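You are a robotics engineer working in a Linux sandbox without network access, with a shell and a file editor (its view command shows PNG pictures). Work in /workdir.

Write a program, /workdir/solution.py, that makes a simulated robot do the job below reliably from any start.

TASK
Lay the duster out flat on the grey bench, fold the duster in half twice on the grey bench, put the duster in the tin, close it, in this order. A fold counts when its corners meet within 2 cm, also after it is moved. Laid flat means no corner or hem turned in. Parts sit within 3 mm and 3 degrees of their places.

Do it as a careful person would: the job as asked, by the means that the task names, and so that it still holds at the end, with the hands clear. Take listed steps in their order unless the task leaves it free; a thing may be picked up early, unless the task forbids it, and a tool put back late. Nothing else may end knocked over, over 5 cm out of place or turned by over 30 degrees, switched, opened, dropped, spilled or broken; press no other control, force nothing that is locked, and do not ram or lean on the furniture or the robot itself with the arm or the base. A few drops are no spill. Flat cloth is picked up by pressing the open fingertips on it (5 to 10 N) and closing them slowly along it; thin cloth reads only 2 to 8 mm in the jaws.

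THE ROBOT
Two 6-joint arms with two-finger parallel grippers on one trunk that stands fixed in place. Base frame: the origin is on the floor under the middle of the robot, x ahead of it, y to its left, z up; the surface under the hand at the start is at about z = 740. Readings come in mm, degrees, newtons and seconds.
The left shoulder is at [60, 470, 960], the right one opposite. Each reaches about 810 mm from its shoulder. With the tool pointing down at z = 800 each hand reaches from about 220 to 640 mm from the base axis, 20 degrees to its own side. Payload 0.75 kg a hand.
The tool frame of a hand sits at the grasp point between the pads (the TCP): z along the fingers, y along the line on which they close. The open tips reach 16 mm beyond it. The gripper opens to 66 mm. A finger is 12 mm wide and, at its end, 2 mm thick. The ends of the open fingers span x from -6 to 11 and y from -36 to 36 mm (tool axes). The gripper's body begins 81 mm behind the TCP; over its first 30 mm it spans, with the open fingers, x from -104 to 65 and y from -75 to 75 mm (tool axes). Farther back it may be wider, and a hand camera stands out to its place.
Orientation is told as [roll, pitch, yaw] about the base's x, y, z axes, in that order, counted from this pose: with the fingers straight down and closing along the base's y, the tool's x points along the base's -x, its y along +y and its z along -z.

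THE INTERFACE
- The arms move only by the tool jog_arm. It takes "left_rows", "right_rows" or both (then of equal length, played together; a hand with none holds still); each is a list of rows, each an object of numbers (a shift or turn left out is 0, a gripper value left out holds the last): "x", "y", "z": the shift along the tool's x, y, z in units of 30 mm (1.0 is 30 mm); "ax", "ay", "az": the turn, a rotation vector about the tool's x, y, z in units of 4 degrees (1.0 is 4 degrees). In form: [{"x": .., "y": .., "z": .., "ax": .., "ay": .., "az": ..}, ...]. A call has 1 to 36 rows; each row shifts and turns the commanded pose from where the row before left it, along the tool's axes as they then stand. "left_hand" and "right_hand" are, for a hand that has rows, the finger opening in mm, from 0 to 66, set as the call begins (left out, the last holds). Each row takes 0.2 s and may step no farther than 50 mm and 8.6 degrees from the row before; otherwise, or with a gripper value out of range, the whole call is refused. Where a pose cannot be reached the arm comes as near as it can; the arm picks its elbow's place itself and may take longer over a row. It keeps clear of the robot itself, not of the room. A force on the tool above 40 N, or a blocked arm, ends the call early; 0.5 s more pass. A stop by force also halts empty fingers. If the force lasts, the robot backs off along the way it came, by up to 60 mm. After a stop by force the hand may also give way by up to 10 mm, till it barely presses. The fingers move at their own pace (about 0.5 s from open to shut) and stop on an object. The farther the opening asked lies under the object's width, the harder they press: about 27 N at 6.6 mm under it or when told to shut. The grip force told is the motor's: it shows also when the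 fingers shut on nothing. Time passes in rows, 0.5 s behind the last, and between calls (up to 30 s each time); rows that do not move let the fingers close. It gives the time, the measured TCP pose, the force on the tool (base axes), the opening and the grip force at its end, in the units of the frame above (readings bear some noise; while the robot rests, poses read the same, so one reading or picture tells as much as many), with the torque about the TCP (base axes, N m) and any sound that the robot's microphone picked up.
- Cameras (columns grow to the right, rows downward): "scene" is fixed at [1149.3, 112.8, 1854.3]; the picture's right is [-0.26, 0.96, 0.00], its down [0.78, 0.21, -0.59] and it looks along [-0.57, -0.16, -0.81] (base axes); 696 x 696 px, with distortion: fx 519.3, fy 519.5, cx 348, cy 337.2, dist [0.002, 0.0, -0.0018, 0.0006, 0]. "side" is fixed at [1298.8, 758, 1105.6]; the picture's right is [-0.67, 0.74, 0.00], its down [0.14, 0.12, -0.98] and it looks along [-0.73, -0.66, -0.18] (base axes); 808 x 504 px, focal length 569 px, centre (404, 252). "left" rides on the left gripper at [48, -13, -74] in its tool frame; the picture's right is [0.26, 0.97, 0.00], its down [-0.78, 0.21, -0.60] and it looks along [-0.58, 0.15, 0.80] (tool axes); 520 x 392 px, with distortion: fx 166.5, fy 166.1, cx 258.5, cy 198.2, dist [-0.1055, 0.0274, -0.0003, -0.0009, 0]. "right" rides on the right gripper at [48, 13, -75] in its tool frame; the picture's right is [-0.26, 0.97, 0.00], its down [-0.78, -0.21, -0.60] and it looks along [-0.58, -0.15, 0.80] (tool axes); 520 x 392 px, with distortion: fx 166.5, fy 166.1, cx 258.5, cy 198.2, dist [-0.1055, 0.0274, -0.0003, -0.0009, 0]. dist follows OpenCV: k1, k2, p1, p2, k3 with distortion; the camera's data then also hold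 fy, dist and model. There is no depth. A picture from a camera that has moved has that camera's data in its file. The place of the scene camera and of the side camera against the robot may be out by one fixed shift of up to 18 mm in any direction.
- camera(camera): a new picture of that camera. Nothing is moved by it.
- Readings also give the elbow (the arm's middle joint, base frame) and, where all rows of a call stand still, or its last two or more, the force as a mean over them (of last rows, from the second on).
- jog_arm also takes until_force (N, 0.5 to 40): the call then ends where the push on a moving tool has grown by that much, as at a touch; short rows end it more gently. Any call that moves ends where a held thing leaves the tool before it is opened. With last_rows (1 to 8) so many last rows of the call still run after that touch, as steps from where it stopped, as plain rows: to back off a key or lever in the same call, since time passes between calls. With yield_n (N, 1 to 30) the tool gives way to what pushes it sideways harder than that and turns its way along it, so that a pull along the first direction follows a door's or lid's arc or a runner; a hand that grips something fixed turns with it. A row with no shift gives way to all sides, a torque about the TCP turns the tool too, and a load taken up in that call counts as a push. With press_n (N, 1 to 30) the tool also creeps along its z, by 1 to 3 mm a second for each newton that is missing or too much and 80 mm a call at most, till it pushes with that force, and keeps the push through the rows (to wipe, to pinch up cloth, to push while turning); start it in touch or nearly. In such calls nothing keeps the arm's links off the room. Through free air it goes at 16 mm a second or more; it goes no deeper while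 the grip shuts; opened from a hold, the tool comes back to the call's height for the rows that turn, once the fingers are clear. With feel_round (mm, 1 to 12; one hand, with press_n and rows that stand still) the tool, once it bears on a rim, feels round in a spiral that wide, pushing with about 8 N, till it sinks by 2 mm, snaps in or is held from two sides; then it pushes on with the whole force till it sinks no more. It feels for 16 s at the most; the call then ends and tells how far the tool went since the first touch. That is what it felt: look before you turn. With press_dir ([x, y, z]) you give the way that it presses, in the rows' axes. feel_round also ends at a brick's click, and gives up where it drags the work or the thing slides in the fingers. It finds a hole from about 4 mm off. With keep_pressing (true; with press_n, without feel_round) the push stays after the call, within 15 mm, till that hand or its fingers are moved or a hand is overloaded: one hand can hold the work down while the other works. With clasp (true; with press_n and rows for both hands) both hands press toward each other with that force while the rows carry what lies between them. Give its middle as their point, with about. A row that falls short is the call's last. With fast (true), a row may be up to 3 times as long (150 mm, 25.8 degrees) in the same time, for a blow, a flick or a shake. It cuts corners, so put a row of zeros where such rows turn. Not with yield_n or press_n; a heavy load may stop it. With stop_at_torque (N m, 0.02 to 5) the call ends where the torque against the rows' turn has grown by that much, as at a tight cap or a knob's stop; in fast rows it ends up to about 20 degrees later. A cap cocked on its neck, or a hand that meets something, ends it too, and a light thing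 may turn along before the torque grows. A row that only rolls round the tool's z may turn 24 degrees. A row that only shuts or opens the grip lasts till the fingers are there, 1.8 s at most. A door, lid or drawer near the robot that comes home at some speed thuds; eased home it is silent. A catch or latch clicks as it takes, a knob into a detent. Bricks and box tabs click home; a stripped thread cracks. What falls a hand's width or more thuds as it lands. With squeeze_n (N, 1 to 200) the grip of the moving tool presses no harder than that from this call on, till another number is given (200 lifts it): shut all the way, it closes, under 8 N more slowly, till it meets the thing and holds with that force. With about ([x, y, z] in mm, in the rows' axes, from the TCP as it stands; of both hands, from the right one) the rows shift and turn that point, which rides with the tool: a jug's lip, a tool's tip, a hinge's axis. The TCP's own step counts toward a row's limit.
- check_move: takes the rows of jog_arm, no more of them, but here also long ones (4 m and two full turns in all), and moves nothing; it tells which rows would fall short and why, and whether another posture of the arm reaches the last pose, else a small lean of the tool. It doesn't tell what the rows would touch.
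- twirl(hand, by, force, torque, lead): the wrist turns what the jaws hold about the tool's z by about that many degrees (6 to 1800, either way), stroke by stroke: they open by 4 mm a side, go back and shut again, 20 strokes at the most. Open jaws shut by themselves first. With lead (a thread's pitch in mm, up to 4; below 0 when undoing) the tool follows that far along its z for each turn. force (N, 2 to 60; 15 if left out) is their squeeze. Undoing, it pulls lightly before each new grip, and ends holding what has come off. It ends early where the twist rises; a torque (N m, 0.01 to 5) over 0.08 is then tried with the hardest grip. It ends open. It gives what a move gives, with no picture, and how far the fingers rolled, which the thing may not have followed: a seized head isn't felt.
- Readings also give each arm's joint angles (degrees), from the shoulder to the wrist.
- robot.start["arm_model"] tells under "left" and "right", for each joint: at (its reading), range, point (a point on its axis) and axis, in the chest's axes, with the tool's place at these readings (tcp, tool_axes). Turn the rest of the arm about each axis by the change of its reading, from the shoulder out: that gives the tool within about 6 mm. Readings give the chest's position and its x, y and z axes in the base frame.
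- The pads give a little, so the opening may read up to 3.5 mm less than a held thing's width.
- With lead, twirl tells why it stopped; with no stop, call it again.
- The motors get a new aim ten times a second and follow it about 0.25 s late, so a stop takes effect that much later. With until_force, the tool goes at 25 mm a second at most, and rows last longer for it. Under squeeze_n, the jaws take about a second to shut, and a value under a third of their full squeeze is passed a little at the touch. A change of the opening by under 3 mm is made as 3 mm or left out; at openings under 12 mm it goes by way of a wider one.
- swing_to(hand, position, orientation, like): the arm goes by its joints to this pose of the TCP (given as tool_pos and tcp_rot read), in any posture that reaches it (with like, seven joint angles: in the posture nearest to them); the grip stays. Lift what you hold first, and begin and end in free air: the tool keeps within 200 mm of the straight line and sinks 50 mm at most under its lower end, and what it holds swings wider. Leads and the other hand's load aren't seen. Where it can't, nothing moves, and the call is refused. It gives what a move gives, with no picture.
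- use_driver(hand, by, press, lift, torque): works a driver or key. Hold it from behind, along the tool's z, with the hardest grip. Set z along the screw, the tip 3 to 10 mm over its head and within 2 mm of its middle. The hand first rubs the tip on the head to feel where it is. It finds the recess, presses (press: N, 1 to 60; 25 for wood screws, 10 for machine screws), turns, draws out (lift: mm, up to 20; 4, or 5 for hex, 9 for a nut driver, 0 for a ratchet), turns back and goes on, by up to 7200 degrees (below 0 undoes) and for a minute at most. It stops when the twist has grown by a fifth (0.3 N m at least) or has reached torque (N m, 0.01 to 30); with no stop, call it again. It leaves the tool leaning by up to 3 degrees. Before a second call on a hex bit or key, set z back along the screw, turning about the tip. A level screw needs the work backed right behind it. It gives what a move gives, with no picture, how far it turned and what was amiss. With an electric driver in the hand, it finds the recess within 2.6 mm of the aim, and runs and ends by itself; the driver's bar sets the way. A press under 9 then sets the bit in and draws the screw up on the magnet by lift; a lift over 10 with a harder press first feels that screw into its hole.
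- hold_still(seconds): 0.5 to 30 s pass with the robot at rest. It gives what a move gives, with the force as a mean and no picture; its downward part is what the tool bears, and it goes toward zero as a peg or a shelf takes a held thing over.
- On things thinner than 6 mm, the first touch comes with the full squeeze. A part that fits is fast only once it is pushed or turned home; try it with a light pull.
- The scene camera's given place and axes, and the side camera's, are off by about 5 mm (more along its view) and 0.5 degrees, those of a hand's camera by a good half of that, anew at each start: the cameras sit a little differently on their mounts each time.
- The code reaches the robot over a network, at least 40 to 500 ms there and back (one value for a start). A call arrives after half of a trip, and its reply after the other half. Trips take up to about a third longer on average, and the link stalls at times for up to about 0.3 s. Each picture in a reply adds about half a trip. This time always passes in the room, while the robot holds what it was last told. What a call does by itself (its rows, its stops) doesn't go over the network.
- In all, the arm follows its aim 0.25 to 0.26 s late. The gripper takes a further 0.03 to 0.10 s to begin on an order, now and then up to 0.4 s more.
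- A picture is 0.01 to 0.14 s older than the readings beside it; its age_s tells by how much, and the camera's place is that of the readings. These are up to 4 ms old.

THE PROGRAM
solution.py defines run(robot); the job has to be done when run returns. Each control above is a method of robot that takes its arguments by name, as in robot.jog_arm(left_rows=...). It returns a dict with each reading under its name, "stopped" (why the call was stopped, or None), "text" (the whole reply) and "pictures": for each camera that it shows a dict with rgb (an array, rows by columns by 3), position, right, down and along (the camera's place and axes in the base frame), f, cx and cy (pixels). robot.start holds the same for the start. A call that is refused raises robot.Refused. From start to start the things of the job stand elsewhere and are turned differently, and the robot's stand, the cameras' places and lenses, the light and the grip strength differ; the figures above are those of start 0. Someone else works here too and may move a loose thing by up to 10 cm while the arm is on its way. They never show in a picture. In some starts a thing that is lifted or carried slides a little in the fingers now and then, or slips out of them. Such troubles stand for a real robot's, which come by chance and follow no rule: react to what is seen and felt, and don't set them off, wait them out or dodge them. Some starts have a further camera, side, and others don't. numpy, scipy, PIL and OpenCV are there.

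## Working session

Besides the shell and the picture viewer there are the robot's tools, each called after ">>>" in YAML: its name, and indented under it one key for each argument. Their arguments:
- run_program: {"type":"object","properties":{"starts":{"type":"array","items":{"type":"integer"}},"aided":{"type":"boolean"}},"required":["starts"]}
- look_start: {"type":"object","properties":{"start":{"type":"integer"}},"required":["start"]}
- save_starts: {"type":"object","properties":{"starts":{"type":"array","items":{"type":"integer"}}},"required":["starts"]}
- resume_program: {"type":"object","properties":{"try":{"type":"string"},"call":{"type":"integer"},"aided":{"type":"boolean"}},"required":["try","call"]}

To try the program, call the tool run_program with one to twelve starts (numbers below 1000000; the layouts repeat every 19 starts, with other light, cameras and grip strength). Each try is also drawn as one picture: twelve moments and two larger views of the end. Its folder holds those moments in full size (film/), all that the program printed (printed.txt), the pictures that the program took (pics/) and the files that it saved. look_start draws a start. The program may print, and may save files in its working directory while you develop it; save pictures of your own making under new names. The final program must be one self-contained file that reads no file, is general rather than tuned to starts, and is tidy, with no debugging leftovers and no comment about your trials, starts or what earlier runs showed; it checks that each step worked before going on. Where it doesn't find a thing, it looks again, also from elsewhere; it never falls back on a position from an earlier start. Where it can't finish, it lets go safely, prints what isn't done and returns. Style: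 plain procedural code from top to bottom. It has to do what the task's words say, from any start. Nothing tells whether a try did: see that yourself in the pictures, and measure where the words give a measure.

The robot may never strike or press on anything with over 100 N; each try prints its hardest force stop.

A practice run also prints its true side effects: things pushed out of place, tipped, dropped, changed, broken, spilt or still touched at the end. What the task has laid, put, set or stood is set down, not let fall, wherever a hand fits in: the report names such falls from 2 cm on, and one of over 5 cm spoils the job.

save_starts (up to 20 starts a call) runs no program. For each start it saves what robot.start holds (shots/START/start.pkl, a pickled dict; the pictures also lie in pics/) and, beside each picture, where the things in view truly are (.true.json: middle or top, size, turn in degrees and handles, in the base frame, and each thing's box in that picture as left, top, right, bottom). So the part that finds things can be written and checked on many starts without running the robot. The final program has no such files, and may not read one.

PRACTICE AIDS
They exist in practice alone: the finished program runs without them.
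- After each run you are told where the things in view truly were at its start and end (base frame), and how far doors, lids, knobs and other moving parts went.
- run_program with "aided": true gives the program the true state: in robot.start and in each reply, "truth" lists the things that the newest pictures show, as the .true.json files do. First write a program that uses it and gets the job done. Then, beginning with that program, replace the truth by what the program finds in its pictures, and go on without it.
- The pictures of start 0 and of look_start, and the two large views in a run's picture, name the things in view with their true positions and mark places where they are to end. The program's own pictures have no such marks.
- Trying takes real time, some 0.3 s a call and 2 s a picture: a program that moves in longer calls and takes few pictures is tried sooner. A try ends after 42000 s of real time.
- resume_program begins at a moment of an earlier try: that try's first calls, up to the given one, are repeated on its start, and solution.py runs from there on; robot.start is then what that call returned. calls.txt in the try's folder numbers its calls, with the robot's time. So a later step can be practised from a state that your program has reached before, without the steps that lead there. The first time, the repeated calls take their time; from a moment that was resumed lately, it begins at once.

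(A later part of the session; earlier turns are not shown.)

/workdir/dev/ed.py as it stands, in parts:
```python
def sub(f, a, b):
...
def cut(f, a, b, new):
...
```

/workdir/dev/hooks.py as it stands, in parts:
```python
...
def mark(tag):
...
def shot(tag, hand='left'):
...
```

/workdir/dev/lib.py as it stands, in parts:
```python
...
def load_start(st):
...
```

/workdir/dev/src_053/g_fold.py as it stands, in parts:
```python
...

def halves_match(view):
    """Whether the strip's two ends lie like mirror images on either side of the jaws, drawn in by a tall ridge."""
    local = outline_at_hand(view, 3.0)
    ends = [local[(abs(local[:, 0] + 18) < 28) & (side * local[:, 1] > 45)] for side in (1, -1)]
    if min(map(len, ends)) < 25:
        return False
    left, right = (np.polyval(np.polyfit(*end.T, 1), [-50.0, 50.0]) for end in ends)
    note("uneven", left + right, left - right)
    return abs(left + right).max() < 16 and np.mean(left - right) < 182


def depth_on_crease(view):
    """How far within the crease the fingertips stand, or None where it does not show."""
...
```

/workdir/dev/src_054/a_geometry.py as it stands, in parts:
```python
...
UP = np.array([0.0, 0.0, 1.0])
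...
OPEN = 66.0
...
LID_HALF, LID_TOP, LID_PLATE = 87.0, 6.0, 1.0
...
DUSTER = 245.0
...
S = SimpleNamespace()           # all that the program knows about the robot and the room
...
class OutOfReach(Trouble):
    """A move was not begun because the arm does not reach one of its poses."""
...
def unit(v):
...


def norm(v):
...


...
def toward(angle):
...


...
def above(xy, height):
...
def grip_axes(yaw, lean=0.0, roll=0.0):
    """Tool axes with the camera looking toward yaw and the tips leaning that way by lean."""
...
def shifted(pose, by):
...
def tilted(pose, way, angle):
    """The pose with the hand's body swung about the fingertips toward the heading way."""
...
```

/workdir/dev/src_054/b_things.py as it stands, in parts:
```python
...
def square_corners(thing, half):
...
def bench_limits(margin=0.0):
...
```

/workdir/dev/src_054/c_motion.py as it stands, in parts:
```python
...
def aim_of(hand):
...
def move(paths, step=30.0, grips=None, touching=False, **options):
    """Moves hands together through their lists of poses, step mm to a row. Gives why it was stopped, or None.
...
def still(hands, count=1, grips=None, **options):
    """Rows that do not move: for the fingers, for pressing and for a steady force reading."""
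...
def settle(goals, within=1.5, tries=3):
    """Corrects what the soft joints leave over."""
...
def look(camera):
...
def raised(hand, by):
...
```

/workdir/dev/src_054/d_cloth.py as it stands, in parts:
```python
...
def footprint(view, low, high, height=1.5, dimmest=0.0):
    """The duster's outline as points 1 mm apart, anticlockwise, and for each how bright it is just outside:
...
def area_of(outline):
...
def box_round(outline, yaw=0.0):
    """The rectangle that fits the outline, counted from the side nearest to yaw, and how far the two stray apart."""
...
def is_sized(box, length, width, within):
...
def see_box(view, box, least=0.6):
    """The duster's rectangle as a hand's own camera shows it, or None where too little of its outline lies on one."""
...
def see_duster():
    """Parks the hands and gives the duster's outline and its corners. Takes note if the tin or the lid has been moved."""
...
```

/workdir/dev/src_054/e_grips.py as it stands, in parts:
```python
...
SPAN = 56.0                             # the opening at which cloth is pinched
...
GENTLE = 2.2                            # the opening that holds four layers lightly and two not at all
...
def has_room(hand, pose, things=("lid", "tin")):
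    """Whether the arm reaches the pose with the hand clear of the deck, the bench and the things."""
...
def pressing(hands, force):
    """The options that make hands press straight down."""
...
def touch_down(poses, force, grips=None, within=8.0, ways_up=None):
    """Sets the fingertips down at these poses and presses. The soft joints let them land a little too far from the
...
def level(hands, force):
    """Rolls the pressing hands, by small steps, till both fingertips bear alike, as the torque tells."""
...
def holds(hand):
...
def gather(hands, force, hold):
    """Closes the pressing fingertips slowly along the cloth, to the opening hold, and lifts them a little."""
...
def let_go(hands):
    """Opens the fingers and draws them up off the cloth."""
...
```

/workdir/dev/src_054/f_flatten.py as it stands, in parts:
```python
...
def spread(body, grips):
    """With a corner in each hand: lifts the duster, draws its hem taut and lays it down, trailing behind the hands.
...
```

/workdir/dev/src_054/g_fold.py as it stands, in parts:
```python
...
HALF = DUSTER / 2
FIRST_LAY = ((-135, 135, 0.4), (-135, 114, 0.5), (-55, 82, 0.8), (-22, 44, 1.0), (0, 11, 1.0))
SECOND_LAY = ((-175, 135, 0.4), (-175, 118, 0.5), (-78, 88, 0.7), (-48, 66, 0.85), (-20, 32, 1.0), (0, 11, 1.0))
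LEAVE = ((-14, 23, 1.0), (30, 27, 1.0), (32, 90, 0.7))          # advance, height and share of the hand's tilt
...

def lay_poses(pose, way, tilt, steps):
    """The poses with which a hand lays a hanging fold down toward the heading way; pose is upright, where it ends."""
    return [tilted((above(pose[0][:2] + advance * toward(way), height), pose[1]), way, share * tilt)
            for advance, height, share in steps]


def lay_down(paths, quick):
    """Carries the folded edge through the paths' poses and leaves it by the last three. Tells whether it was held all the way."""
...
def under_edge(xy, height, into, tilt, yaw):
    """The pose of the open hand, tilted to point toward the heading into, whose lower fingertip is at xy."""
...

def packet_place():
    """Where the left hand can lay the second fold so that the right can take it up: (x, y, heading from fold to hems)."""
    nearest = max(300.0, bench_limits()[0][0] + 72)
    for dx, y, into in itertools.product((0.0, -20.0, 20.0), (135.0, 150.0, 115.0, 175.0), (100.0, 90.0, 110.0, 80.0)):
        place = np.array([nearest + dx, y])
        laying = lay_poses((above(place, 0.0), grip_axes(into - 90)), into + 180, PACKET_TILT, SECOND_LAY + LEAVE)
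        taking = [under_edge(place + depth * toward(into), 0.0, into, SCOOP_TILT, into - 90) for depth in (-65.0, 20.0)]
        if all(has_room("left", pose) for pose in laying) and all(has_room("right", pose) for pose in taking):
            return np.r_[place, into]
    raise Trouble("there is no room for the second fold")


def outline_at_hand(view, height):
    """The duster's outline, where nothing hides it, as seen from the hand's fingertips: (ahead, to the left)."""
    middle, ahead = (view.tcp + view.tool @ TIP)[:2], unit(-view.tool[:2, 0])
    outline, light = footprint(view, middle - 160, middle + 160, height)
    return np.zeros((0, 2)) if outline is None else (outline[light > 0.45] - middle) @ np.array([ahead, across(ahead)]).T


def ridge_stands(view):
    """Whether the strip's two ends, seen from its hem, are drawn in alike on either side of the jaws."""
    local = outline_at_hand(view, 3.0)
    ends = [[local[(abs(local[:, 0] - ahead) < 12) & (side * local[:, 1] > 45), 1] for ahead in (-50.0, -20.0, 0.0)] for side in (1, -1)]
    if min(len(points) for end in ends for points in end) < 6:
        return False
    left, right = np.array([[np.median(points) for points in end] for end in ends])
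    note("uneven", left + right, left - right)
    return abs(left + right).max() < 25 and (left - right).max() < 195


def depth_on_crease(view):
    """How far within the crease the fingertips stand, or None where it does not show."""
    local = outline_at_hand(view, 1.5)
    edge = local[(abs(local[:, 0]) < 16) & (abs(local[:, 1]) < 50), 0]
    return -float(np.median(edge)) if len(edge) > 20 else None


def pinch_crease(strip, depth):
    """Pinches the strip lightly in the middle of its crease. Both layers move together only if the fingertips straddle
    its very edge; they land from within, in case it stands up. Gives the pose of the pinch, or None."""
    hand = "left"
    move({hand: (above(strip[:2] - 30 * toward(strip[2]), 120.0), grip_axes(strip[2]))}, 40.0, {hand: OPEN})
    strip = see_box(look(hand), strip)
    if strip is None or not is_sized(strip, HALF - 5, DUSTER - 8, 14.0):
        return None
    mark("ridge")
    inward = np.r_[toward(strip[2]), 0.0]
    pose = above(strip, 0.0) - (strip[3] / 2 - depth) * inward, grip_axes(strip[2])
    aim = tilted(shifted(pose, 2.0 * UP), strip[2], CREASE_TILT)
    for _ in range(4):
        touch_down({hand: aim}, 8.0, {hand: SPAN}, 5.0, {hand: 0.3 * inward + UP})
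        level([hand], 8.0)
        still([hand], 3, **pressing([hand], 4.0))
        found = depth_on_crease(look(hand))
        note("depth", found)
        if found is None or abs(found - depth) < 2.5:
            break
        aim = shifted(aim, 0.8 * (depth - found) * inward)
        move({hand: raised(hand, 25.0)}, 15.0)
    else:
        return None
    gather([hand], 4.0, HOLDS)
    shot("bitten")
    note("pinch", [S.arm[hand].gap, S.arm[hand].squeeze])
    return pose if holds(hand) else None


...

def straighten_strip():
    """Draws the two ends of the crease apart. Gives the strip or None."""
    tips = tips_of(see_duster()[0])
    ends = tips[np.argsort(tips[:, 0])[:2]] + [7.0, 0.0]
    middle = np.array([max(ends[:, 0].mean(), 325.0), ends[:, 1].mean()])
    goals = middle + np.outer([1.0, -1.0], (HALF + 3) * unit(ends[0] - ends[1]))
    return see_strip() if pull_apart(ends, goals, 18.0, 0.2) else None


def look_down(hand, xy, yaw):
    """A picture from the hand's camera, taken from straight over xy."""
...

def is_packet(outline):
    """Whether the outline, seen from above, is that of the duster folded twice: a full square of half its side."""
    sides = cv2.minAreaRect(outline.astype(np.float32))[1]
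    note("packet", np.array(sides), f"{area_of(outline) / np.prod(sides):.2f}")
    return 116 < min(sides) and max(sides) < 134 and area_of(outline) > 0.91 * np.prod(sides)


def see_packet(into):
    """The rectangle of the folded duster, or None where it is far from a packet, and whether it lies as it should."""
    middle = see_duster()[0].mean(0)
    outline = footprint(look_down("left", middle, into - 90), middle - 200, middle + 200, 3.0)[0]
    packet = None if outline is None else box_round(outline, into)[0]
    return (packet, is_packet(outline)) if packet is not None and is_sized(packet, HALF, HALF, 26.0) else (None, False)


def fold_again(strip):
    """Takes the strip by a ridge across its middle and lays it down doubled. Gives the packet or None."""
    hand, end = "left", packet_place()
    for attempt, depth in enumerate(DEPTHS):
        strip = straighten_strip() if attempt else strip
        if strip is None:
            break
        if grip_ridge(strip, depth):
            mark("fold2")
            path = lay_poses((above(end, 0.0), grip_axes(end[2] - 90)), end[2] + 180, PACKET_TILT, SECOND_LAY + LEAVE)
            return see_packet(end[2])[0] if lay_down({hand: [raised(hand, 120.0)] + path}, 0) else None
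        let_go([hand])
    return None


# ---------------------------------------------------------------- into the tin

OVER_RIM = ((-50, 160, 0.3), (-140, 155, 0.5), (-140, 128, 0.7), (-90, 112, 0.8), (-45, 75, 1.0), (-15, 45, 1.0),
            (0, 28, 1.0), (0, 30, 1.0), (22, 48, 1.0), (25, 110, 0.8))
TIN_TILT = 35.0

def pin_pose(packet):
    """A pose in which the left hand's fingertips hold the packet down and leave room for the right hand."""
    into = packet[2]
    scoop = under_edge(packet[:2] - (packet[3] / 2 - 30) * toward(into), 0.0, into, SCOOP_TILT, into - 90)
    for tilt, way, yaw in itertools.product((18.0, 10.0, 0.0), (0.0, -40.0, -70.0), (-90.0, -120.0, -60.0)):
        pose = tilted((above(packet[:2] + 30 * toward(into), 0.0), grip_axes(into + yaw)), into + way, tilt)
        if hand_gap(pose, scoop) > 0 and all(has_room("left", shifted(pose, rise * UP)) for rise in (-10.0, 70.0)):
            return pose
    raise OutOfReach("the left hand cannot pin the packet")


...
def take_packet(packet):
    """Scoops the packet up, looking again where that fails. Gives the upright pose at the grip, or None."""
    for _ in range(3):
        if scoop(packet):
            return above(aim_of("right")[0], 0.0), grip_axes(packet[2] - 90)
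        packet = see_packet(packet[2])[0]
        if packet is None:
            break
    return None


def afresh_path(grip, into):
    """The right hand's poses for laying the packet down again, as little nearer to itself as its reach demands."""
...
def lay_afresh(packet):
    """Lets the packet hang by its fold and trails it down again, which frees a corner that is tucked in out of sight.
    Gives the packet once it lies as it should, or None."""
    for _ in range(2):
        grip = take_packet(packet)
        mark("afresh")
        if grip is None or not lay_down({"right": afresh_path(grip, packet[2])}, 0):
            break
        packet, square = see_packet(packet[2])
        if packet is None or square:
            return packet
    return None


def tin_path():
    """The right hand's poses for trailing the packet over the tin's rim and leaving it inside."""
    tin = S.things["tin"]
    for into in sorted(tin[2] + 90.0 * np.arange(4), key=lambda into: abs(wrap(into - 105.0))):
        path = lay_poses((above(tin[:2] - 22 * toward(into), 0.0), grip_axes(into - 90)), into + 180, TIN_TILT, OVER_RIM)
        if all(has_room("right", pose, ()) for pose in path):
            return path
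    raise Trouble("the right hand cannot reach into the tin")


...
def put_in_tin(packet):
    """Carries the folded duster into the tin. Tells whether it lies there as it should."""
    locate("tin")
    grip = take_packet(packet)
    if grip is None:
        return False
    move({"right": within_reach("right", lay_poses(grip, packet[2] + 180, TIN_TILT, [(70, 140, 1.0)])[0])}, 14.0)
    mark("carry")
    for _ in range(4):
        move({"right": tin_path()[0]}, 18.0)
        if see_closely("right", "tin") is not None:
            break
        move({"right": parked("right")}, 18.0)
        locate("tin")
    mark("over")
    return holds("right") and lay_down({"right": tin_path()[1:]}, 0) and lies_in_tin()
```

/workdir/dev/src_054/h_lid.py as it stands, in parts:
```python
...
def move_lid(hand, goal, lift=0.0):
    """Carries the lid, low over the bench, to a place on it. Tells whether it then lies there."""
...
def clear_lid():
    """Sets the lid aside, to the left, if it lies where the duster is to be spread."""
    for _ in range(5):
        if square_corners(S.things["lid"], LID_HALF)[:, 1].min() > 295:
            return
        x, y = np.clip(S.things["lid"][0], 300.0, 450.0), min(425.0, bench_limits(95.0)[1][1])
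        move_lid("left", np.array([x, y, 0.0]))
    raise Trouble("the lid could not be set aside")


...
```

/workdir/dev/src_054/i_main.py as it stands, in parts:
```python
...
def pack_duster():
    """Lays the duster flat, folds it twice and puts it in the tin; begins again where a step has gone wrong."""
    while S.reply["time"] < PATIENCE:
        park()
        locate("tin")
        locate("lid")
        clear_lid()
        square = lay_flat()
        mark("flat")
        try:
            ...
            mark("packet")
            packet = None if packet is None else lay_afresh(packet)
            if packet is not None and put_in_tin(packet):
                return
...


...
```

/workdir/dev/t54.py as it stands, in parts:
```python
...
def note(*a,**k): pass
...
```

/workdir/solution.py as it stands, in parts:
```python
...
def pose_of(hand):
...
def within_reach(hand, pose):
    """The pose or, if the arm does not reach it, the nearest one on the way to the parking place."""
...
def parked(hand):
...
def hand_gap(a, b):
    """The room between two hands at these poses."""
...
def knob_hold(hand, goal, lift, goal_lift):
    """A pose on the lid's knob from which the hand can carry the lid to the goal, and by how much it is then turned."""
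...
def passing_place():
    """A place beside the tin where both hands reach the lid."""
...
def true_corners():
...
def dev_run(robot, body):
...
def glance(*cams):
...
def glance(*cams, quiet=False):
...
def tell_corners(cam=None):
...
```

```bash
cd /workdir; cat dev/ed.py; python3 - <<'E'
exec(open('/workdir/dev/ed.py').read())
cut('g_fold.py','SECOND_LAY = (','def lay_poses','''OVER_EDGE = ((-45, 145, 0.3), (-45, 70, 0.5), (30, 62, 0.8), (110, 55, 1.0))
SECOND_LAY = ((-50, 55, 1.0), (-20, 32, 1.0), (0, 11, 1.0))
LEAVE = ((-14, 23, 1.0), (30, 27, 1.0), (32, 90, 0.7))
FOLD_TILT, PACKET_TILT, SCOOP_TILT = 30.0, 40.0, 58.0
RIDGE = ((-12, 42), (-30, 52), (-40, 26), (64, 16), (22, 18))   # advance and height, from the pinch on the crease
BITES = ((2.0, 0.0, 4.0, GENTLE), (0.0, 25.0, 4.0, GENTLE),     # depth within the crease, tilt, force and opening,
         (2.0, 0.0, 9.0, GENTLE), (0.0, 25.0, 9.0, 0.0))        # attempt by attempt


''')
sub('g_fold.py','FIRST_LAY = ((-135, 135, 0.4), (-135, 114, 0.5), (-55, 82, 0.8), (-22, 44, 1.0), (0, 11, 1.0))','FIRST_LAY = ((-135, 135, 0.4), (-135, 114, 0.5), (-55, 82, 0.8), (-22, 44, 1.0), (0, 11, 1.0))  # advance, height, share of tilt')
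cut('g_fold.py','def packet_place','def outline_at_hand','''def second_fold_path(end):
    """The left hand's poses for letting the second fold hang beside the bench, trailing it over the left edge,
    which combs its corners straight, and leaving it at end."""
    edge = above((end[0], bench_limits()[1][1]), 0.0), grip_axes(0.0)
    return (lay_poses(edge, -90.0, PACKET_TILT, OVER_EDGE)
            + lay_poses((above(end, 0.0), grip_axes(end[2] - 90)), end[2] + 180, PACKET_TILT, SECOND_LAY + LEAVE))


def packet_place():
    """Where the left hand can lay the second fold so that the right can take it up: (x, y, heading from fold to hems)."""
    nearest = max(295.0, bench_limits()[0][0] + 72)
    for dx, y, into in itertools.product((0.0, -15.0, 15.0), (135.0, 150.0, 115.0, 175.0), (98.0, 90.0, 108.0)):
        end = np.array([nearest + dx, y, into])
        taking = [under_edge(end[:2] + depth * toward(into), 0.0, into, SCOOP_TILT, into - 90) for depth in (-65.0, 20.0)]
        if all(has_room("left", pose, ()) for pose in second_fold_path(end)) and all(has_room("right", pose) for pose in taking):
            return end
    raise OutOfReach("there is no room for the second fold")


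''')
cut('g_fold.py','def ridge_stands','def depth_on_crease','''def halves_match(view):
    """Whether the strip's two ends lie like mirror images on either side of the jaws, drawn in by a tall ridge."""
    local = outline_at_hand(view, 3.0)
    ends = [local[(abs(local[:, 0] + 18) < 28) & (side * local[:, 1] > 45)] for side in (1, -1)]
    if min(map(len, ends)) < 25:
        return False
    left, right = (np.polyval(np.polyfit(*end.T, 1), [-50.0, 50.0]) for end in ends)
    note("uneven", left + right, left - right)
    return abs(left + right).max() < 22 and np.mean(left - right) < 185


''')
cut('g_fold.py','def pinch_crease','def straighten_strip','''def pinch_crease(strip, depth, tilt, force, hold):
    """Pinches the strip in the middle of its crease. Both layers move together only if the fingertips straddle
    its very edge; they land from within, in case it stands up. Gives the upright pose at the pinch, or None."""
    hand = "left"
    move({hand: (above(strip[:2] - 30 * toward(strip[2]), 120.0), grip_axes(strip[2]))}, 40.0, {hand: OPEN})
    strip = see_box(look(hand), strip)
    if strip is None or not is_sized(strip, HALF - 3, DUSTER - 6, 12.0):
        return None
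    mark("ridge")
    inward = np.r_[toward(strip[2]), 0.0]
    pose = above(strip, 0.0) - (strip[3] / 2 - depth) * inward, grip_axes(strip[2])
    aim = tilted(shifted(pose, tilt / 12 * UP), strip[2], tilt)
    for _ in range(4):
        touch_down({hand: aim}, 8.0, {hand: SPAN}, 5.0, {hand: 0.3 * inward + UP})
        level([hand], 8.0)
        still([hand], 3, **pressing([hand], force))
        found = depth_on_crease(look(hand))
        note("depth", found)
        if found is None or abs(found - depth) < 2.0:
            break
        aim = shifted(aim, 0.8 * (depth - found) * inward)
        move({hand: raised(hand, 25.0)}, 15.0)
    gather([hand], force, hold)
    shot("bitten")
    return pose if holds(hand) else None


def grip_ridge(strip, bite):
    """Lifts and draws the strip by its crease till a ridge stands right across its middle. The jaws then slide along
    the ridge, so that it cannot topple, crease its far end and shut on its middle. Tells whether they hold it evenly."""
    hand, pose = "left", pinch_crease(strip, *bite)
    if pose is None:
        return False
    inward = unit(-pose[1][:2, 0])
    path = [shifted(pose, np.r_[advance * inward, height]) for advance, height in RIDGE]
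    move({hand: [(place, aim_of(hand)[1]) for place, _ in path[:-2]]}, 10.0)
    shot("drawn")
    for station, hold in zip(path[-2:], (0.0, GENTLE)):
        if not holds(hand):
            return False
        still([hand], 2, {hand: 36.0})
        move({hand: station}, 12.0)
        settle({hand: station})
        still([hand], 3, {hand: hold})
        shot("nipped")
    return holds(hand) and halves_match(look(hand))


''')
cut('g_fold.py','def is_packet','# ---------------------------------------------------------------- into the tin','''def is_packet(outline):
    """Whether the outline, seen from above, is that of the duster folded twice: a full square of half its side.
    Corners that miss each other add half of that to its sides."""
    sides = np.array(cv2.minAreaRect(outline.astype(np.float32))[1])
    note("packet", sides, f"{area_of(outline) / np.prod(sides):.2f}")
    return sides.min() > 116 and 2 * norm(np.maximum(sides - HALF, 0)) < 18 and area_of(outline) > 0.92 * np.prod(sides)


def see_packet(into):
    """The rectangle of the duster folded twice, or None where it does not lie so."""
    middle = see_duster()[0].mean(0)
    outline = footprint(look_down("left", middle, into - 90), middle - 200, middle + 200, 3.0)[0]
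    return box_round(outline, into)[0] if outline is not None and is_packet(outline) else None


def fold_again(strip):
    """Takes the strip by a ridge across its middle and lays it down doubled. Gives the packet or None."""
    hand = "left"
    for attempt, bite in enumerate(BITES):
        strip = straighten_strip() if attempt else strip
        if strip is None:
            break
        clear_lid()
        end = packet_place()
        if grip_ridge(strip, bite):
            mark("fold2")
            move({hand: raised(hand, 125.0)}, 16.0, {hand: 0.0})
            return see_packet(end[2]) if holds(hand) and lay_down({hand: second_fold_path(end)}, 0) else None
        let_go([hand])
    return None


''')
cut('g_fold.py','        packet = see_packet(packet[2])[0]','def tin_path','''        packet = see_packet(packet[2])
        if packet is None:
            break
    return None


''')
sub('i_main.py','''            packet = None if packet is None else lay_afresh(packet)
''','')
sub('h_lid.py','''    """Sets the lid aside, to the left, if it lies where the duster is to be spread."""
    for _ in range(5):
        if square_corners(S.things["lid"], LID_HALF)[:, 1].min() > 295:
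            return
        x, y = np.clip(S.things["lid"][0], 300.0, 450.0), min(425.0, bench_limits(95.0)[1][1])
        move_lid("left", np.array([x, y, 0.0]))
''','''    """Sets the lid aside, ahead and to the left, if it lies where the duster is to be spread or trailed."""
    for _ in range(5):
        if (square_corners(S.things["lid"], LID_HALF) > [400.0, 295.0]).all():
            return
        move_lid("left", np.array([520.0, min(425.0, bench_limits(95.0)[1][1]), 0.0]))
''')
E
sed -n '/^def scoop/,/^def tin_path/p' src/g_fold.py; python3 dev/names.py 2>&1 | tail -3
```

```text
def sub(f, a, b):
    f='/workdir/src/'+f; s=open(f).read(); assert s.count(a)==1,(f,a,s.count(a)); open(f,'w').write(s.replace(a,b))
def cut(f, a, b, new):
    f='/workdir/src/'+f; s=open(f).read(); i=s.index(a); j=s.index(b,i) if b else len(s); open(f,'w').write(s[:i]+new+s[j:])
def scoop(packet):
    """The left hand pins the packet while the right slides a finger under its folded edge and shuts.
    Tells whether the right hand holds it."""
    into, inward, pin = packet[2], toward(packet[2]), pin_pose(packet)
    edge = packet[:2] - packet[3] / 2 * inward
    move({"left": shifted(pin, 70 * UP), "right": within_reach("right", under_edge(edge - 40 * inward, 70.0, into, 45.0, into - 90))},
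         40.0, {"left": 0.0, "right": OPEN})
    packet = see_box(look("right"), packet)
    if packet is None:
        return False
    edge = packet[:2] - packet[3] / 2 * toward(packet[2])
    touch_down({"left": pin}, 4.0)
    still(["left"], 2, keep_pressing=True, **pressing(["left"], 4.0))
    touch_down({"right": under_edge(edge - 15 * inward, 0.0, packet[2], SCOOP_TILT, packet[2] - 90)}, 2.0)
    move({"right": shifted(aim_of("right"), np.r_[45 * inward, 0.0])}, 5.0, touching=True, **pressing(["right"], 2.0))
    still(["right"], 3, {"right": 0.0})
    note("taken", S.arm["right"].gap, *tell_corners("side"))
    move({"left": [raised("left", 70.0), parked("left")]}, 30.0, {"left": 0.0})
    if not holds("right"):
        still(["right"], 3, {"right": OPEN})
        move({"right": shifted(aim_of("right"), np.r_[-45 * inward, 25.0])}, 10.0)
    return holds("right")


def take_packet(packet):
    """Scoops the packet up, looking again where that fails. Gives the upright pose at the grip, or None."""
    for _ in range(3):
        if scoop(packet):
            return above(aim_of("right")[0], 0.0), grip_axes(packet[2] - 90)
        packet = see_packet(packet[2])
        if packet is None:
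            break
    return None


def tin_path():
    src=open(sys.argv[1]).read(); top=symtable.symtable(src,'f','exec'); known={s.get_name() for s in top.get_symbols() if s.is_assigned() or s.is_imported() or s.is_namespace()}|set(dir(builtins)); used=set()
             ~~~~~~~~^^^
IndexError: list index out of range
```

```bash
cd /workdir; python3 - <<'E'
exec(open('/workdir/dev/ed.py').read())
cut('g_fold.py','def pin_pose','def tin_path','''def way_in(packet):
    """The heading along which the right hand slides under the packet; leaning the other way, it would meet the deck."""
    return max(packet[2], 90.0)


def pin_pose(packet):
    """A pose in which the left hand's fingertips hold the packet down and leave room for the right hand."""
    into = way_in(packet)
    scooping = under_edge(packet[:2] - (packet[3] / 2 - 30) * toward(into), 0.0, into, SCOOP_TILT, into - 90)
    for tilt, way, yaw in itertools.product((18.0, 10.0, 0.0), (0.0, -40.0, -70.0), (-90.0, -120.0, -60.0)):
        pose = tilted((above(packet[:2] + 30 * toward(into), 0.0), grip_axes(into + yaw)), into + way, tilt)
        if hand_gap(pose, scooping) > 0 and all(has_room("left", shifted(pose, rise * UP)) for rise in (-10.0, 70.0)):
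            return pose
    raise OutOfReach("the left hand cannot pin the packet")


def scoop(packet):
    """The left hand pins the packet while the right slides a finger under its folded edge and shuts.
    Tells whether the right hand holds it."""
    into, inward, pin = way_in(packet), toward(way_in(packet)), pin_pose(packet)
    lookout = under_edge(packet[:2] - (packet[3] / 2 + 40) * inward, 70.0, into, 45.0, into - 90)
    move({"left": shifted(pin, 70 * UP), "right": within_reach("right", lookout)}, 40.0, {"left": 0.0, "right": OPEN})
    packet = see_box(look("right"), packet)
    if packet is None:
        return False
    edge = packet[:2] - packet[3] / 2 * toward(packet[2])
    touch_down({"left": pin}, 4.0)
    still(["left"], 2, keep_pressing=True, **pressing(["left"], 4.0))
    touch_down({"right": under_edge(edge - 15 * inward, 0.0, into, SCOOP_TILT, into - 90)}, 2.0)
    move({"right": shifted(aim_of("right"), np.r_[45 * inward, 0.0])}, 5.0, touching=True, **pressing(["right"], 2.0))
    still(["right"], 3, {"right": 0.0})
    note("taken", S.arm["right"].gap, *tell_corners("side"))
    move({"left": [raised("left", 70.0), parked("left")]}, 30.0, {"left": 0.0})
    if not holds("right"):
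        still(["right"], 3, {"right": OPEN})
        move({"right": shifted(aim_of("right"), np.r_[-45 * inward, 25.0])}, 10.0)
    return holds("right")


def lift_packet(packet):
    """Scoops the packet up, looking again where that fails, and lets it hang. Tells whether the right hand holds it."""
    for _ in range(3):
        into = way_in(packet)
        if scoop(packet):
            grip = above(aim_of("right")[0], 0.0), grip_axes(into - 90)
            move({"right": within_reach("right", lay_poses(grip, into + 180, TIN_TILT, [(70, 140, 1.0)])[0])}, 14.0)
            return holds("right")
        packet = see_packet(into)
        if packet is None:
            break
    return False


''')
cut('g_fold.py','    grip = take_packet(packet)','    mark("carry")','''    if not lift_packet(packet):
        return False
''')
E
cat > dev/x2.py <<'E'
VERBOSE = False
LIMIT = 500
_trail_down = trail_down
def trail_down(paths, quick):
    if quick or 'left' not in paths: return _trail_down(paths, quick)
    hand, path = next(iter(paths.items()))
    for k, pose in enumerate(path):
        move({hand: pose}, 16.0 if k < len(path) - 1 else 9.0)
        if k in (1, 2, 3, 4):
            glance('side' if 'side' in S.robot.start['pictures'] else 'scene')
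            note('trail', hand, k, pose_of(hand)[0] - [0, 0, 740], true_corners() - pose_of(hand)[0] * [1, 1, 0] - [0, 0, 740], quiet=True)
def run(robot): dev_run(robot, job)
E
dev/build.sh dev/x2.py; python3 dev/names.py solution.py x; python3 dev/smoke.py 048_start40 130 "fold_again(np.array([396.0, 40.7, -0.4, 119.0, 243.0]))" 2.4 200 | cut -c1-200 | tail -12; python3 dev/smoke.py 048_start40 194 "put_in_tin(np.array([299,182,100,122,122.]))" 2.4 200 | cut -c1-200 | tail -5
cat > dev/t60.py <<'E'
exec(open('/workdir/dev/lib.py').read())
for st in range(19):
  s,T=load_start(st); S.things=T; g=np.array([520,min(425.0, bench_limits(95.0)[1][1]),0.]); h=knob_hold('left',g,0,0); S.things['lid']=g
  print(st,packet_place(), h is not None, knob_hold('left',passing_place(),0,0) is not None, end=' | ')
E
python3 dev/t60.py
```

```text
BUILD OK
unused ['layout', 'rect_of', 'restore']
[7 7s] lid moved False [-93.1  -3.7]
[9 9s] closely left lid [ 0.   0.3 -0.2] 3 [-0.1  3.5  1.8 -1.8]
[12 12s] lid moved False [-93.1  -3.7]
[14 14s] closely left lid [-0.  -0.1  0.2] 2 [ 0.7 -2.3 -1.5  1.5]
[17 17s] lid moved False [-93.2  -3.7]
[19 19s] closely left lid [-0.  0.  0.] 1 [ 0.  0. -0.  0.]
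[22 22s] lid moved False [-93.1  -3.7]
[24 24s] closely left lid [-1.3  0.7  0.5] 21 [-0.   0.7  0.3 -0.5]
[27 27s] lid moved False [-93.2  -3.6]
[14 14s] taken 2.4 [ 1  9 10 24 29 31]
[22 22s] SEE [122 123] stray 4 area 0.26 | open 0.28 [ 1  9 10 24 29 31] top 15
[22 22s] packet [127.7 125. ] 0.95
True 22 calls 0.9 s
0 [295. 135.  98.] True True | 1 [295. 135.  98.] True True | 2 [295. 135.  98.] True True | 3 [295. 135.  98.] True True | 4 [295. 135.  98.] True True | 5 [310. 135.  98.] True True | 6 [295. 135.  98.] True True | 7 [295. 135.  98.] True True | 8 [295. 135.  98.] True True | 9 [295. 135.  98.] True True | 10 [295. 135.  98.] True True | 11 [295. 135.  98.] True True | 12 [295. 135.  98.] True True | 13 [295. 135.  98.] True True | 14 [295. 135.  98.] True True | 15 [295. 135.  98.] True True | 16 [295. 135.  98.] True True | 17 [310. 135.  98.] True True | 18 [295. 135.  98.] True True | Traceback (most recent call last):
  File "/workdir/dev/smoke.py", line 27, in <module>
    S.robot=Fake(); S.reply={'time':0.0}; t=time.time(); print(eval(what),S.robot.n,'calls',round(time.time()-t,1),'s')
                                                               ~~~~^^^^^^
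  File "<string>", line 1, in <module>
  File "/workdir/src/g_fold.py", line 217, in fold_again
    clear_lid()
    ~~~~~~~~~^^
  File "/workdir/src/h_lid.py", line 79, in clear_lid
    raise Trouble("the lid could not be set aside")
Trouble: the lid could not be set aside
```

```bash
cd /workdir; python3 dev/smoke.py 048_start40 130 "(globals().update(clear_lid=lambda:None,halves_match=lambda v:True), fold_again(np.array([396.0, 40.7, -0.4, 119.0, 243.0])))" 2.4 300 | cut -c1-160 | tail -12
```

```text
[19 19s] depth 11.0
[38 38s] depth 5.4
[57 57s] depth 2.0
[63 63s] shot bitten [333.2  37.7  30.3] gap 2.4 grip 9.0 F 0.0 [  4   9 242 244 245 247] top 18.0
[64 64s] shot drawn [293.6  40.5  14.2] gap 2.4 grip 9.0 F 0.0 [  4   9 242 244 245 247] top 18.0
[70 70s] shot nipped [402.7  37.2  21.7] gap 2.4 grip 9.0 F 0.0 [  4   9 242 244 245 247] top 18.0
[73 73s] shot nipped [362.4  37.5  18.4] gap 2.4 grip 9.0 F 0.0 [  4   9 242 244 245 247] top 18.0
[81 81s] SEE [121 118] stray 7 area 0.25 | open 0.51 [  4   9 242 244 245 247] top 18
[82 82s] packet [121. 145.] 0.68
(None, None) 82 calls 1.8 s
```

>>> run_program:
  starts: [135,154,173,192,145,164,183,202,149,168,187,206]
  aided: true

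```text
start 135: the program ran to its end; ended at 459 s after 302 calls; force stops 0; side effects: none; picture: runs/055_start135/film.png
truly, at the start (base frame, mm): duster middle [359.0, -28.0, 753.0], its own corners [[325.0, 112.0, 746.0], [345.0, 1.0, 741.0], [438.0, -126.0, 741.0], [462.0, -15.0, 742.0]], 43% lying open; grey bench top [480.0, 10.0, 740.0], turned -90.0 degrees; box top [409.0, -307.0, 744.0], turned 125.0 degrees; tin middle [409.0, -307.0, 762.0], turned 125.0 degrees; blue lid middle [428.0, 247.0, 757.0], turned -46.0 degrees
truly, at the end (base frame, mm): duster middle [403.0, -292.0, 747.0], its own corners [[420.0, -214.0, 748.0], [418.0, -210.0, 747.0], [418.0, -211.0, 746.0], [422.0, -218.0, 745.0]], 29% lying open; grey bench top [480.0, 10.0, 740.0], turned -90.0 degrees; box top [409.0, -307.0, 744.0], turned 125.0 degrees; tin middle [409.0, -307.0, 762.0], turned 125.0 degrees; blue lid middle [411.0, -307.0, 796.0], turned -55.0 degrees
wall 2326

start 154: the program ran to its end; ended at 501 s after 341 calls; force stops 0; side effects: none; picture: runs/055_start154/film.png
truly, at the start (base frame, mm): duster middle [359.0, -28.0, 753.0], its own corners [[325.0, 112.0, 746.0], [345.0, 1.0, 741.0], [438.0, -126.0, 741.0], [462.0, -15.0, 742.0]], 43% lying open; grey bench top [480.0, 10.0, 740.0], turned -90.0 degrees; box top [409.0, -307.0, 744.0], turned 125.0 degrees; tin middle [409.0, -307.0, 762.0], turned 125.0 degrees; blue lid middle [428.0, 247.0, 757.0], turned -46.0 degrees
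truly, at the end (base frame, mm): duster middle [411.0, -307.0, 747.0], its own corners [[425.0, -229.0, 747.0], [424.0, -226.0, 746.0], [427.0, -228.0, 745.0], [430.0, -231.0, 745.0]], 28% lying open; grey bench top [480.0, 10.0, 740.0], turned -90.0 degrees; box top [409.0, -307.0, 744.0], turned 125.0 degrees; tin middle [409.0, -307.0, 762.0], turned 125.0 degrees; blue lid middle [346.0, 13.0, 757.0], turned -55.0 degrees
time limit
wall 2598

start 173: the program ran to its end; ended at 370 s after 269 calls; force stops 0; side effects: none; picture: runs/055_start173/film.png
truly, at the start (base frame, mm): duster middle [359.0, -28.0, 753.0], its own corners [[325.0, 112.0, 746.0], [345.0, 1.0, 741.0], [438.0, -127.0, 741.0], [462.0, -15.0, 742.0]], 43% lying open; grey bench top [480.0, 10.0, 740.0], turned -90.0 degrees; box top [409.0, -307.0, 744.0], turned 125.0 degrees; tin middle [409.0, -307.0, 762.0], turned 125.0 degrees; blue lid middle [428.0, 247.0, 757.0], turned -46.0 degrees
truly, at the end (base frame, mm): duster middle [402.0, -295.0, 747.0], its own corners [[414.0, -215.0, 747.0], [411.0, -212.0, 747.0], [411.0, -215.0, 746.0], [410.0, -221.0, 745.0]], 28% lying open; grey bench top [480.0, 10.0, 740.0], turned -90.0 degrees; box top [409.0, -308.0, 744.0], turned 125.0 degrees; tin middle [409.0, -308.0, 762.0], turned 125.0 degrees; blue lid middle [410.0, -308.0, 796.0], turned -55.0 degrees
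wall 1844

start 192: the program ran to its end; ended at 501 s after 354 calls; force stops 0; side effects: lens cloth is still touched; picture: runs/055_start192/film.png
truly, at the start (base frame, mm): duster middle [359.0, -28.0, 753.0], its own corners [[325.0, 112.0, 746.0], [345.0, 1.0, 741.0], [438.0, -126.0, 741.0], [462.0, -15.0, 742.0]], 43% lying open; grey bench top [480.0, 10.0, 740.0], turned -90.0 degrees; box top [409.0, -307.0, 744.0], turned 125.0 degrees; tin middle [409.0, -307.0, 762.0], turned 125.0 degrees; blue lid middle [428.0, 247.0, 757.0], turned -46.0 degrees
truly, at the end (base frame, mm): duster middle [292.0, 183.0, 745.0], its own corners [[336.0, 246.0, 743.0], [333.0, 251.0, 742.0], [332.0, 252.0, 742.0], [333.0, 248.0, 741.0]], 26% lying open; grey bench top [480.0, 10.0, 740.0], turned -90.0 degrees; box top [409.0, -307.0, 744.0], turned 125.0 degrees; tin middle [409.0, -307.0, 762.0], turned 125.0 degrees; blue lid middle [525.0, 433.0, 757.0], turned 1.0 degrees
time limit
wall 2518

start 145: the program ran to its end; ended at 500 s after 381 calls; force stops 0; side effects: lens cloth is still touched; picture: runs/055_start145/film.png
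truly, at the start (base frame, mm): duster middle [359.0, -128.0, 753.0], its own corners [[325.0, 12.0, 746.0], [345.0, -99.0, 741.0], [438.0, -227.0, 741.0], [462.0, -115.0, 742.0]], 43% lying open; grey bench top [480.0, -90.0, 740.0], turned -90.0 degrees; box top [406.0, -460.0, 744.0], turned -22.0 degrees; tin middle [406.0, -460.0, 762.0], turned -22.0 degrees; blue lid middle [486.0, 170.0, 757.0], turned 112.0 degrees
truly, at the end (base frame, mm): duster middle [400.0, 51.0, 742.0], its own corners [[452.0, 176.0, 741.0], [451.0, 178.0, 741.0], [458.0, -70.0, 741.0], [460.0, -67.0, 743.0]], 50% lying open; grey bench top [480.0, -90.0, 740.0], turned -90.0 degrees; box top [406.0, -460.0, 744.0], turned -22.0 degrees; tin middle [406.0, -460.0, 762.0], turned -22.0 degrees; blue lid middle [515.0, 406.0, 757.0], turned 91.0 degrees
time limit
wall 2772

start 164: the program ran to its end; ended at 502 s after 331 calls; force stops 0; side effects: none; picture: runs/055_start164/film.png
truly, at the start (base frame, mm): duster middle [359.0, -128.0, 753.0], its own corners [[325.0, 12.0, 746.0], [345.0, -99.0, 741.0], [438.0, -227.0, 741.0], [462.0, -115.0, 742.0]], 43% lying open; grey bench top [480.0, -90.0, 740.0], turned -90.0 degrees; box top [406.0, -460.0, 744.0], turned -22.0 degrees; tin middle [406.0, -460.0, 762.0], turned -22.0 degrees; blue lid middle [486.0, 170.0, 757.0], turned 112.0 degrees
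truly, at the end (base frame, mm): duster middle [422.0, -10.0, 743.0], its own corners [[545.0, 110.0, 741.0], [333.0, 122.0, 750.0], [285.0, -118.0, 741.0], [510.0, -132.0, 743.0]], 91% lying open; grey bench top [480.0, -90.0, 740.0], turned -90.0 degrees; box top [406.0, -460.0, 744.0], turned -22.0 degrees; tin middle [406.0, -460.0, 762.0], turned -22.0 degrees; blue lid middle [518.0, 406.0, 757.0], turned 91.0 degrees
time limit
wall 2713

start 183: the program ran to its end; ended at 501 s after 363 calls; force stops 0; side effects: lens cloth is still touched; picture: runs/055_start183/film.png
truly, at the start (base frame, mm): duster middle [359.0, -128.0, 753.0], its own corners [[325.0, 12.0, 746.0], [345.0, -99.0, 741.0], [438.0, -227.0, 741.0], [462.0, -115.0, 742.0]], 43% lying open; grey bench top [480.0, -90.0, 740.0], turned -90.0 degrees; box top [406.0, -460.0, 744.0], turned -22.0 degrees; tin middle [406.0, -460.0, 762.0], turned -22.0 degrees; blue lid middle [486.0, 170.0, 757.0], turned 112.0 degrees
truly, at the end (base frame, mm): duster middle [295.0, 185.0, 744.0], its own corners [[342.0, 249.0, 744.0], [341.0, 250.0, 743.0], [341.0, 250.0, 742.0], [344.0, 244.0, 741.0]], 27% lying open; grey bench top [480.0, -90.0, 740.0], turned -90.0 degrees; box top [406.0, -460.0, 744.0], turned -22.0 degrees; tin middle [406.0, -460.0, 762.0], turned -22.0 degrees; blue lid middle [515.0, 407.0, 757.0], turned 91.0 degrees
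time limit
wall 2631

start 202: the program ran to its end; ended at 501 s after 379 calls; force stops 0; side effects: lens cloth is still touched; picture: runs/055_start202/film.png
truly, at the start (base frame, mm): duster middle [359.0, -128.0, 753.0], its own corners [[325.0, 12.0, 746.0], [345.0, -99.0, 741.0], [438.0, -227.0, 741.0], [462.0, -115.0, 742.0]], 43% lying open; grey bench top [480.0, -90.0, 740.0], turned -90.0 degrees; box top [406.0, -460.0, 744.0], turned -22.0 degrees; tin middle [406.0, -460.0, 762.0], turned -22.0 degrees; blue lid middle [486.0, 170.0, 757.0], turned 112.0 degrees
truly, at the end (base frame, mm): duster middle [290.0, 200.0, 753.0], its own corners [[335.0, 259.0, 741.0], [332.0, 262.0, 750.0], [330.0, 267.0, 742.0], [333.0, 265.0, 741.0]], 24% lying open; grey bench top [480.0, -90.0, 740.0], turned -90.0 degrees; box top [406.0, -460.0, 744.0], turned -22.0 degrees; tin middle [406.0, -460.0, 762.0], turned -22.0 degrees; blue lid middle [517.0, 403.0, 757.0], turned 90.0 degrees
time limit
wall 2655

start 149: the program ran to its end; ended at 501 s after 328 calls; force stops 0; side effects: lens cloth is still touched; picture: runs/055_start149/film.png
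truly, at the start (base frame, mm): duster middle [359.0, -78.0, 753.0], its own corners [[325.0, 62.0, 746.0], [345.0, -49.0, 741.0], [438.0, -177.0, 741.0], [462.0, -65.0, 741.0]], 43% lying open; grey bench top [480.0, -40.0, 740.0], turned -90.0 degrees; box top [391.0, -371.0, 744.0], turned 133.0 degrees; tin middle [391.0, -371.0, 762.0], turned 133.0 degrees; blue lid middle [297.0, 186.0, 757.0], turned -141.0 degrees
truly, at the end (base frame, mm): duster middle [297.0, 177.0, 742.0], its own corners [[344.0, 238.0, 747.0], [345.0, 244.0, 744.0], [349.0, 242.0, 743.0], [351.0, 233.0, 741.0]], 28% lying open; grey bench top [480.0, -40.0, 740.0], turned -90.0 degrees; box top [391.0, -371.0, 744.0], turned 133.0 degrees; tin middle [391.0, -371.0, 762.0], turned 133.0 degrees; blue lid middle [522.0, 431.0, 757.0], turned -90.0 degrees
time limit
wall 2508

start 168: the program ran to its end; ended at 418 s after 317 calls; force stops 0; side effects: none; picture: runs/055_start168/film.png
truly, at the start (base frame, mm): duster middle [359.0, -78.0, 753.0], its own corners [[325.0, 62.0, 746.0], [345.0, -49.0, 741.0], [438.0, -177.0, 741.0], [462.0, -65.0, 741.0]], 43% lying open; grey bench top [480.0, -40.0, 740.0], turned -90.0 degrees; box top [391.0, -371.0, 744.0], turned 133.0 degrees; tin middle [391.0, -371.0, 762.0], turned 133.0 degrees; blue lid middle [297.0, 186.0, 757.0], turned -141.0 degrees
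truly, at the end (base frame, mm): duster middle [401.0, -378.0, 747.0], its own corners [[407.0, -298.0, 747.0], [403.0, -296.0, 746.0], [406.0, -296.0, 746.0], [410.0, -301.0, 745.0]], 28% lying open; grey bench top [480.0, -40.0, 740.0], turned -90.0 degrees; box top [397.0, -375.0, 744.0], turned 133.0 degrees; tin middle [397.0, -375.0, 762.0], turned 133.0 degrees; blue lid middle [397.0, -375.0, 796.0], turned -137.0 degrees
wall 2064

start 187: the program ran to its end; ended at 501 s after 377 calls; force stops 0; side effects: lens cloth is still touched; picture: runs/055_start187/film.png
truly, at the start (base frame, mm): duster middle [359.0, -78.0, 753.0], its own corners [[325.0, 62.0, 746.0], [345.0, -49.0, 741.0], [438.0, -177.0, 741.0], [462.0, -65.0, 741.0]], 43% lying open; grey bench top [480.0, -40.0, 740.0], turned -90.0 degrees; box top [391.0, -371.0, 744.0], turned 133.0 degrees; tin middle [391.0, -371.0, 762.0], turned 133.0 degrees; blue lid middle [297.0, 186.0, 757.0], turned -141.0 degrees
truly, at the end (base frame, mm): duster middle [320.0, -41.0, 752.0], its own corners [[338.0, 72.0, 741.0], [304.0, -61.0, 754.0], [363.0, -120.0, 740.0], [244.0, -91.0, 741.0]], 34% lying open; grey bench top [480.0, -40.0, 740.0], turned -90.0 degrees; box top [391.0, -371.0, 744.0], turned 133.0 degrees; tin middle [391.0, -371.0, 762.0], turned 133.0 degrees; blue lid middle [519.0, 431.0, 757.0], turned -90.0 degrees
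time limit
wall 2961

start 206: the program ran to its end; ended at 447 s after 277 calls; force stops 0; side effects: none; picture: runs/055_start206/film.png
truly, at the start (base frame, mm): duster middle [359.0, -78.0, 753.0], its own corners [[325.0, 62.0, 746.0], [345.0, -49.0, 741.0], [438.0, -177.0, 741.0], [462.0, -65.0, 741.0]], 43% lying open; grey bench top [480.0, -40.0, 740.0], turned -90.0 degrees; box top [391.0, -371.0, 744.0], turned 133.0 degrees; tin middle [391.0, -371.0, 762.0], turned 133.0 degrees; blue lid middle [297.0, 186.0, 757.0], turned -141.0 degrees
truly, at the end (base frame, mm): duster middle [383.0, -360.0, 747.0], its own corners [[385.0, -279.0, 747.0], [383.0, -278.0, 746.0], [386.0, -278.0, 746.0], [389.0, -284.0, 745.0]], 28% lying open; grey bench top [480.0, -40.0, 740.0], turned -90.0 degrees; box top [392.0, -372.0, 744.0], turned 133.0 degrees; tin middle [392.0, -372.0, 762.0], turned 133.0 degrees; blue lid middle [393.0, -372.0, 796.0], turned -137.0 degrees
wall 2166
```

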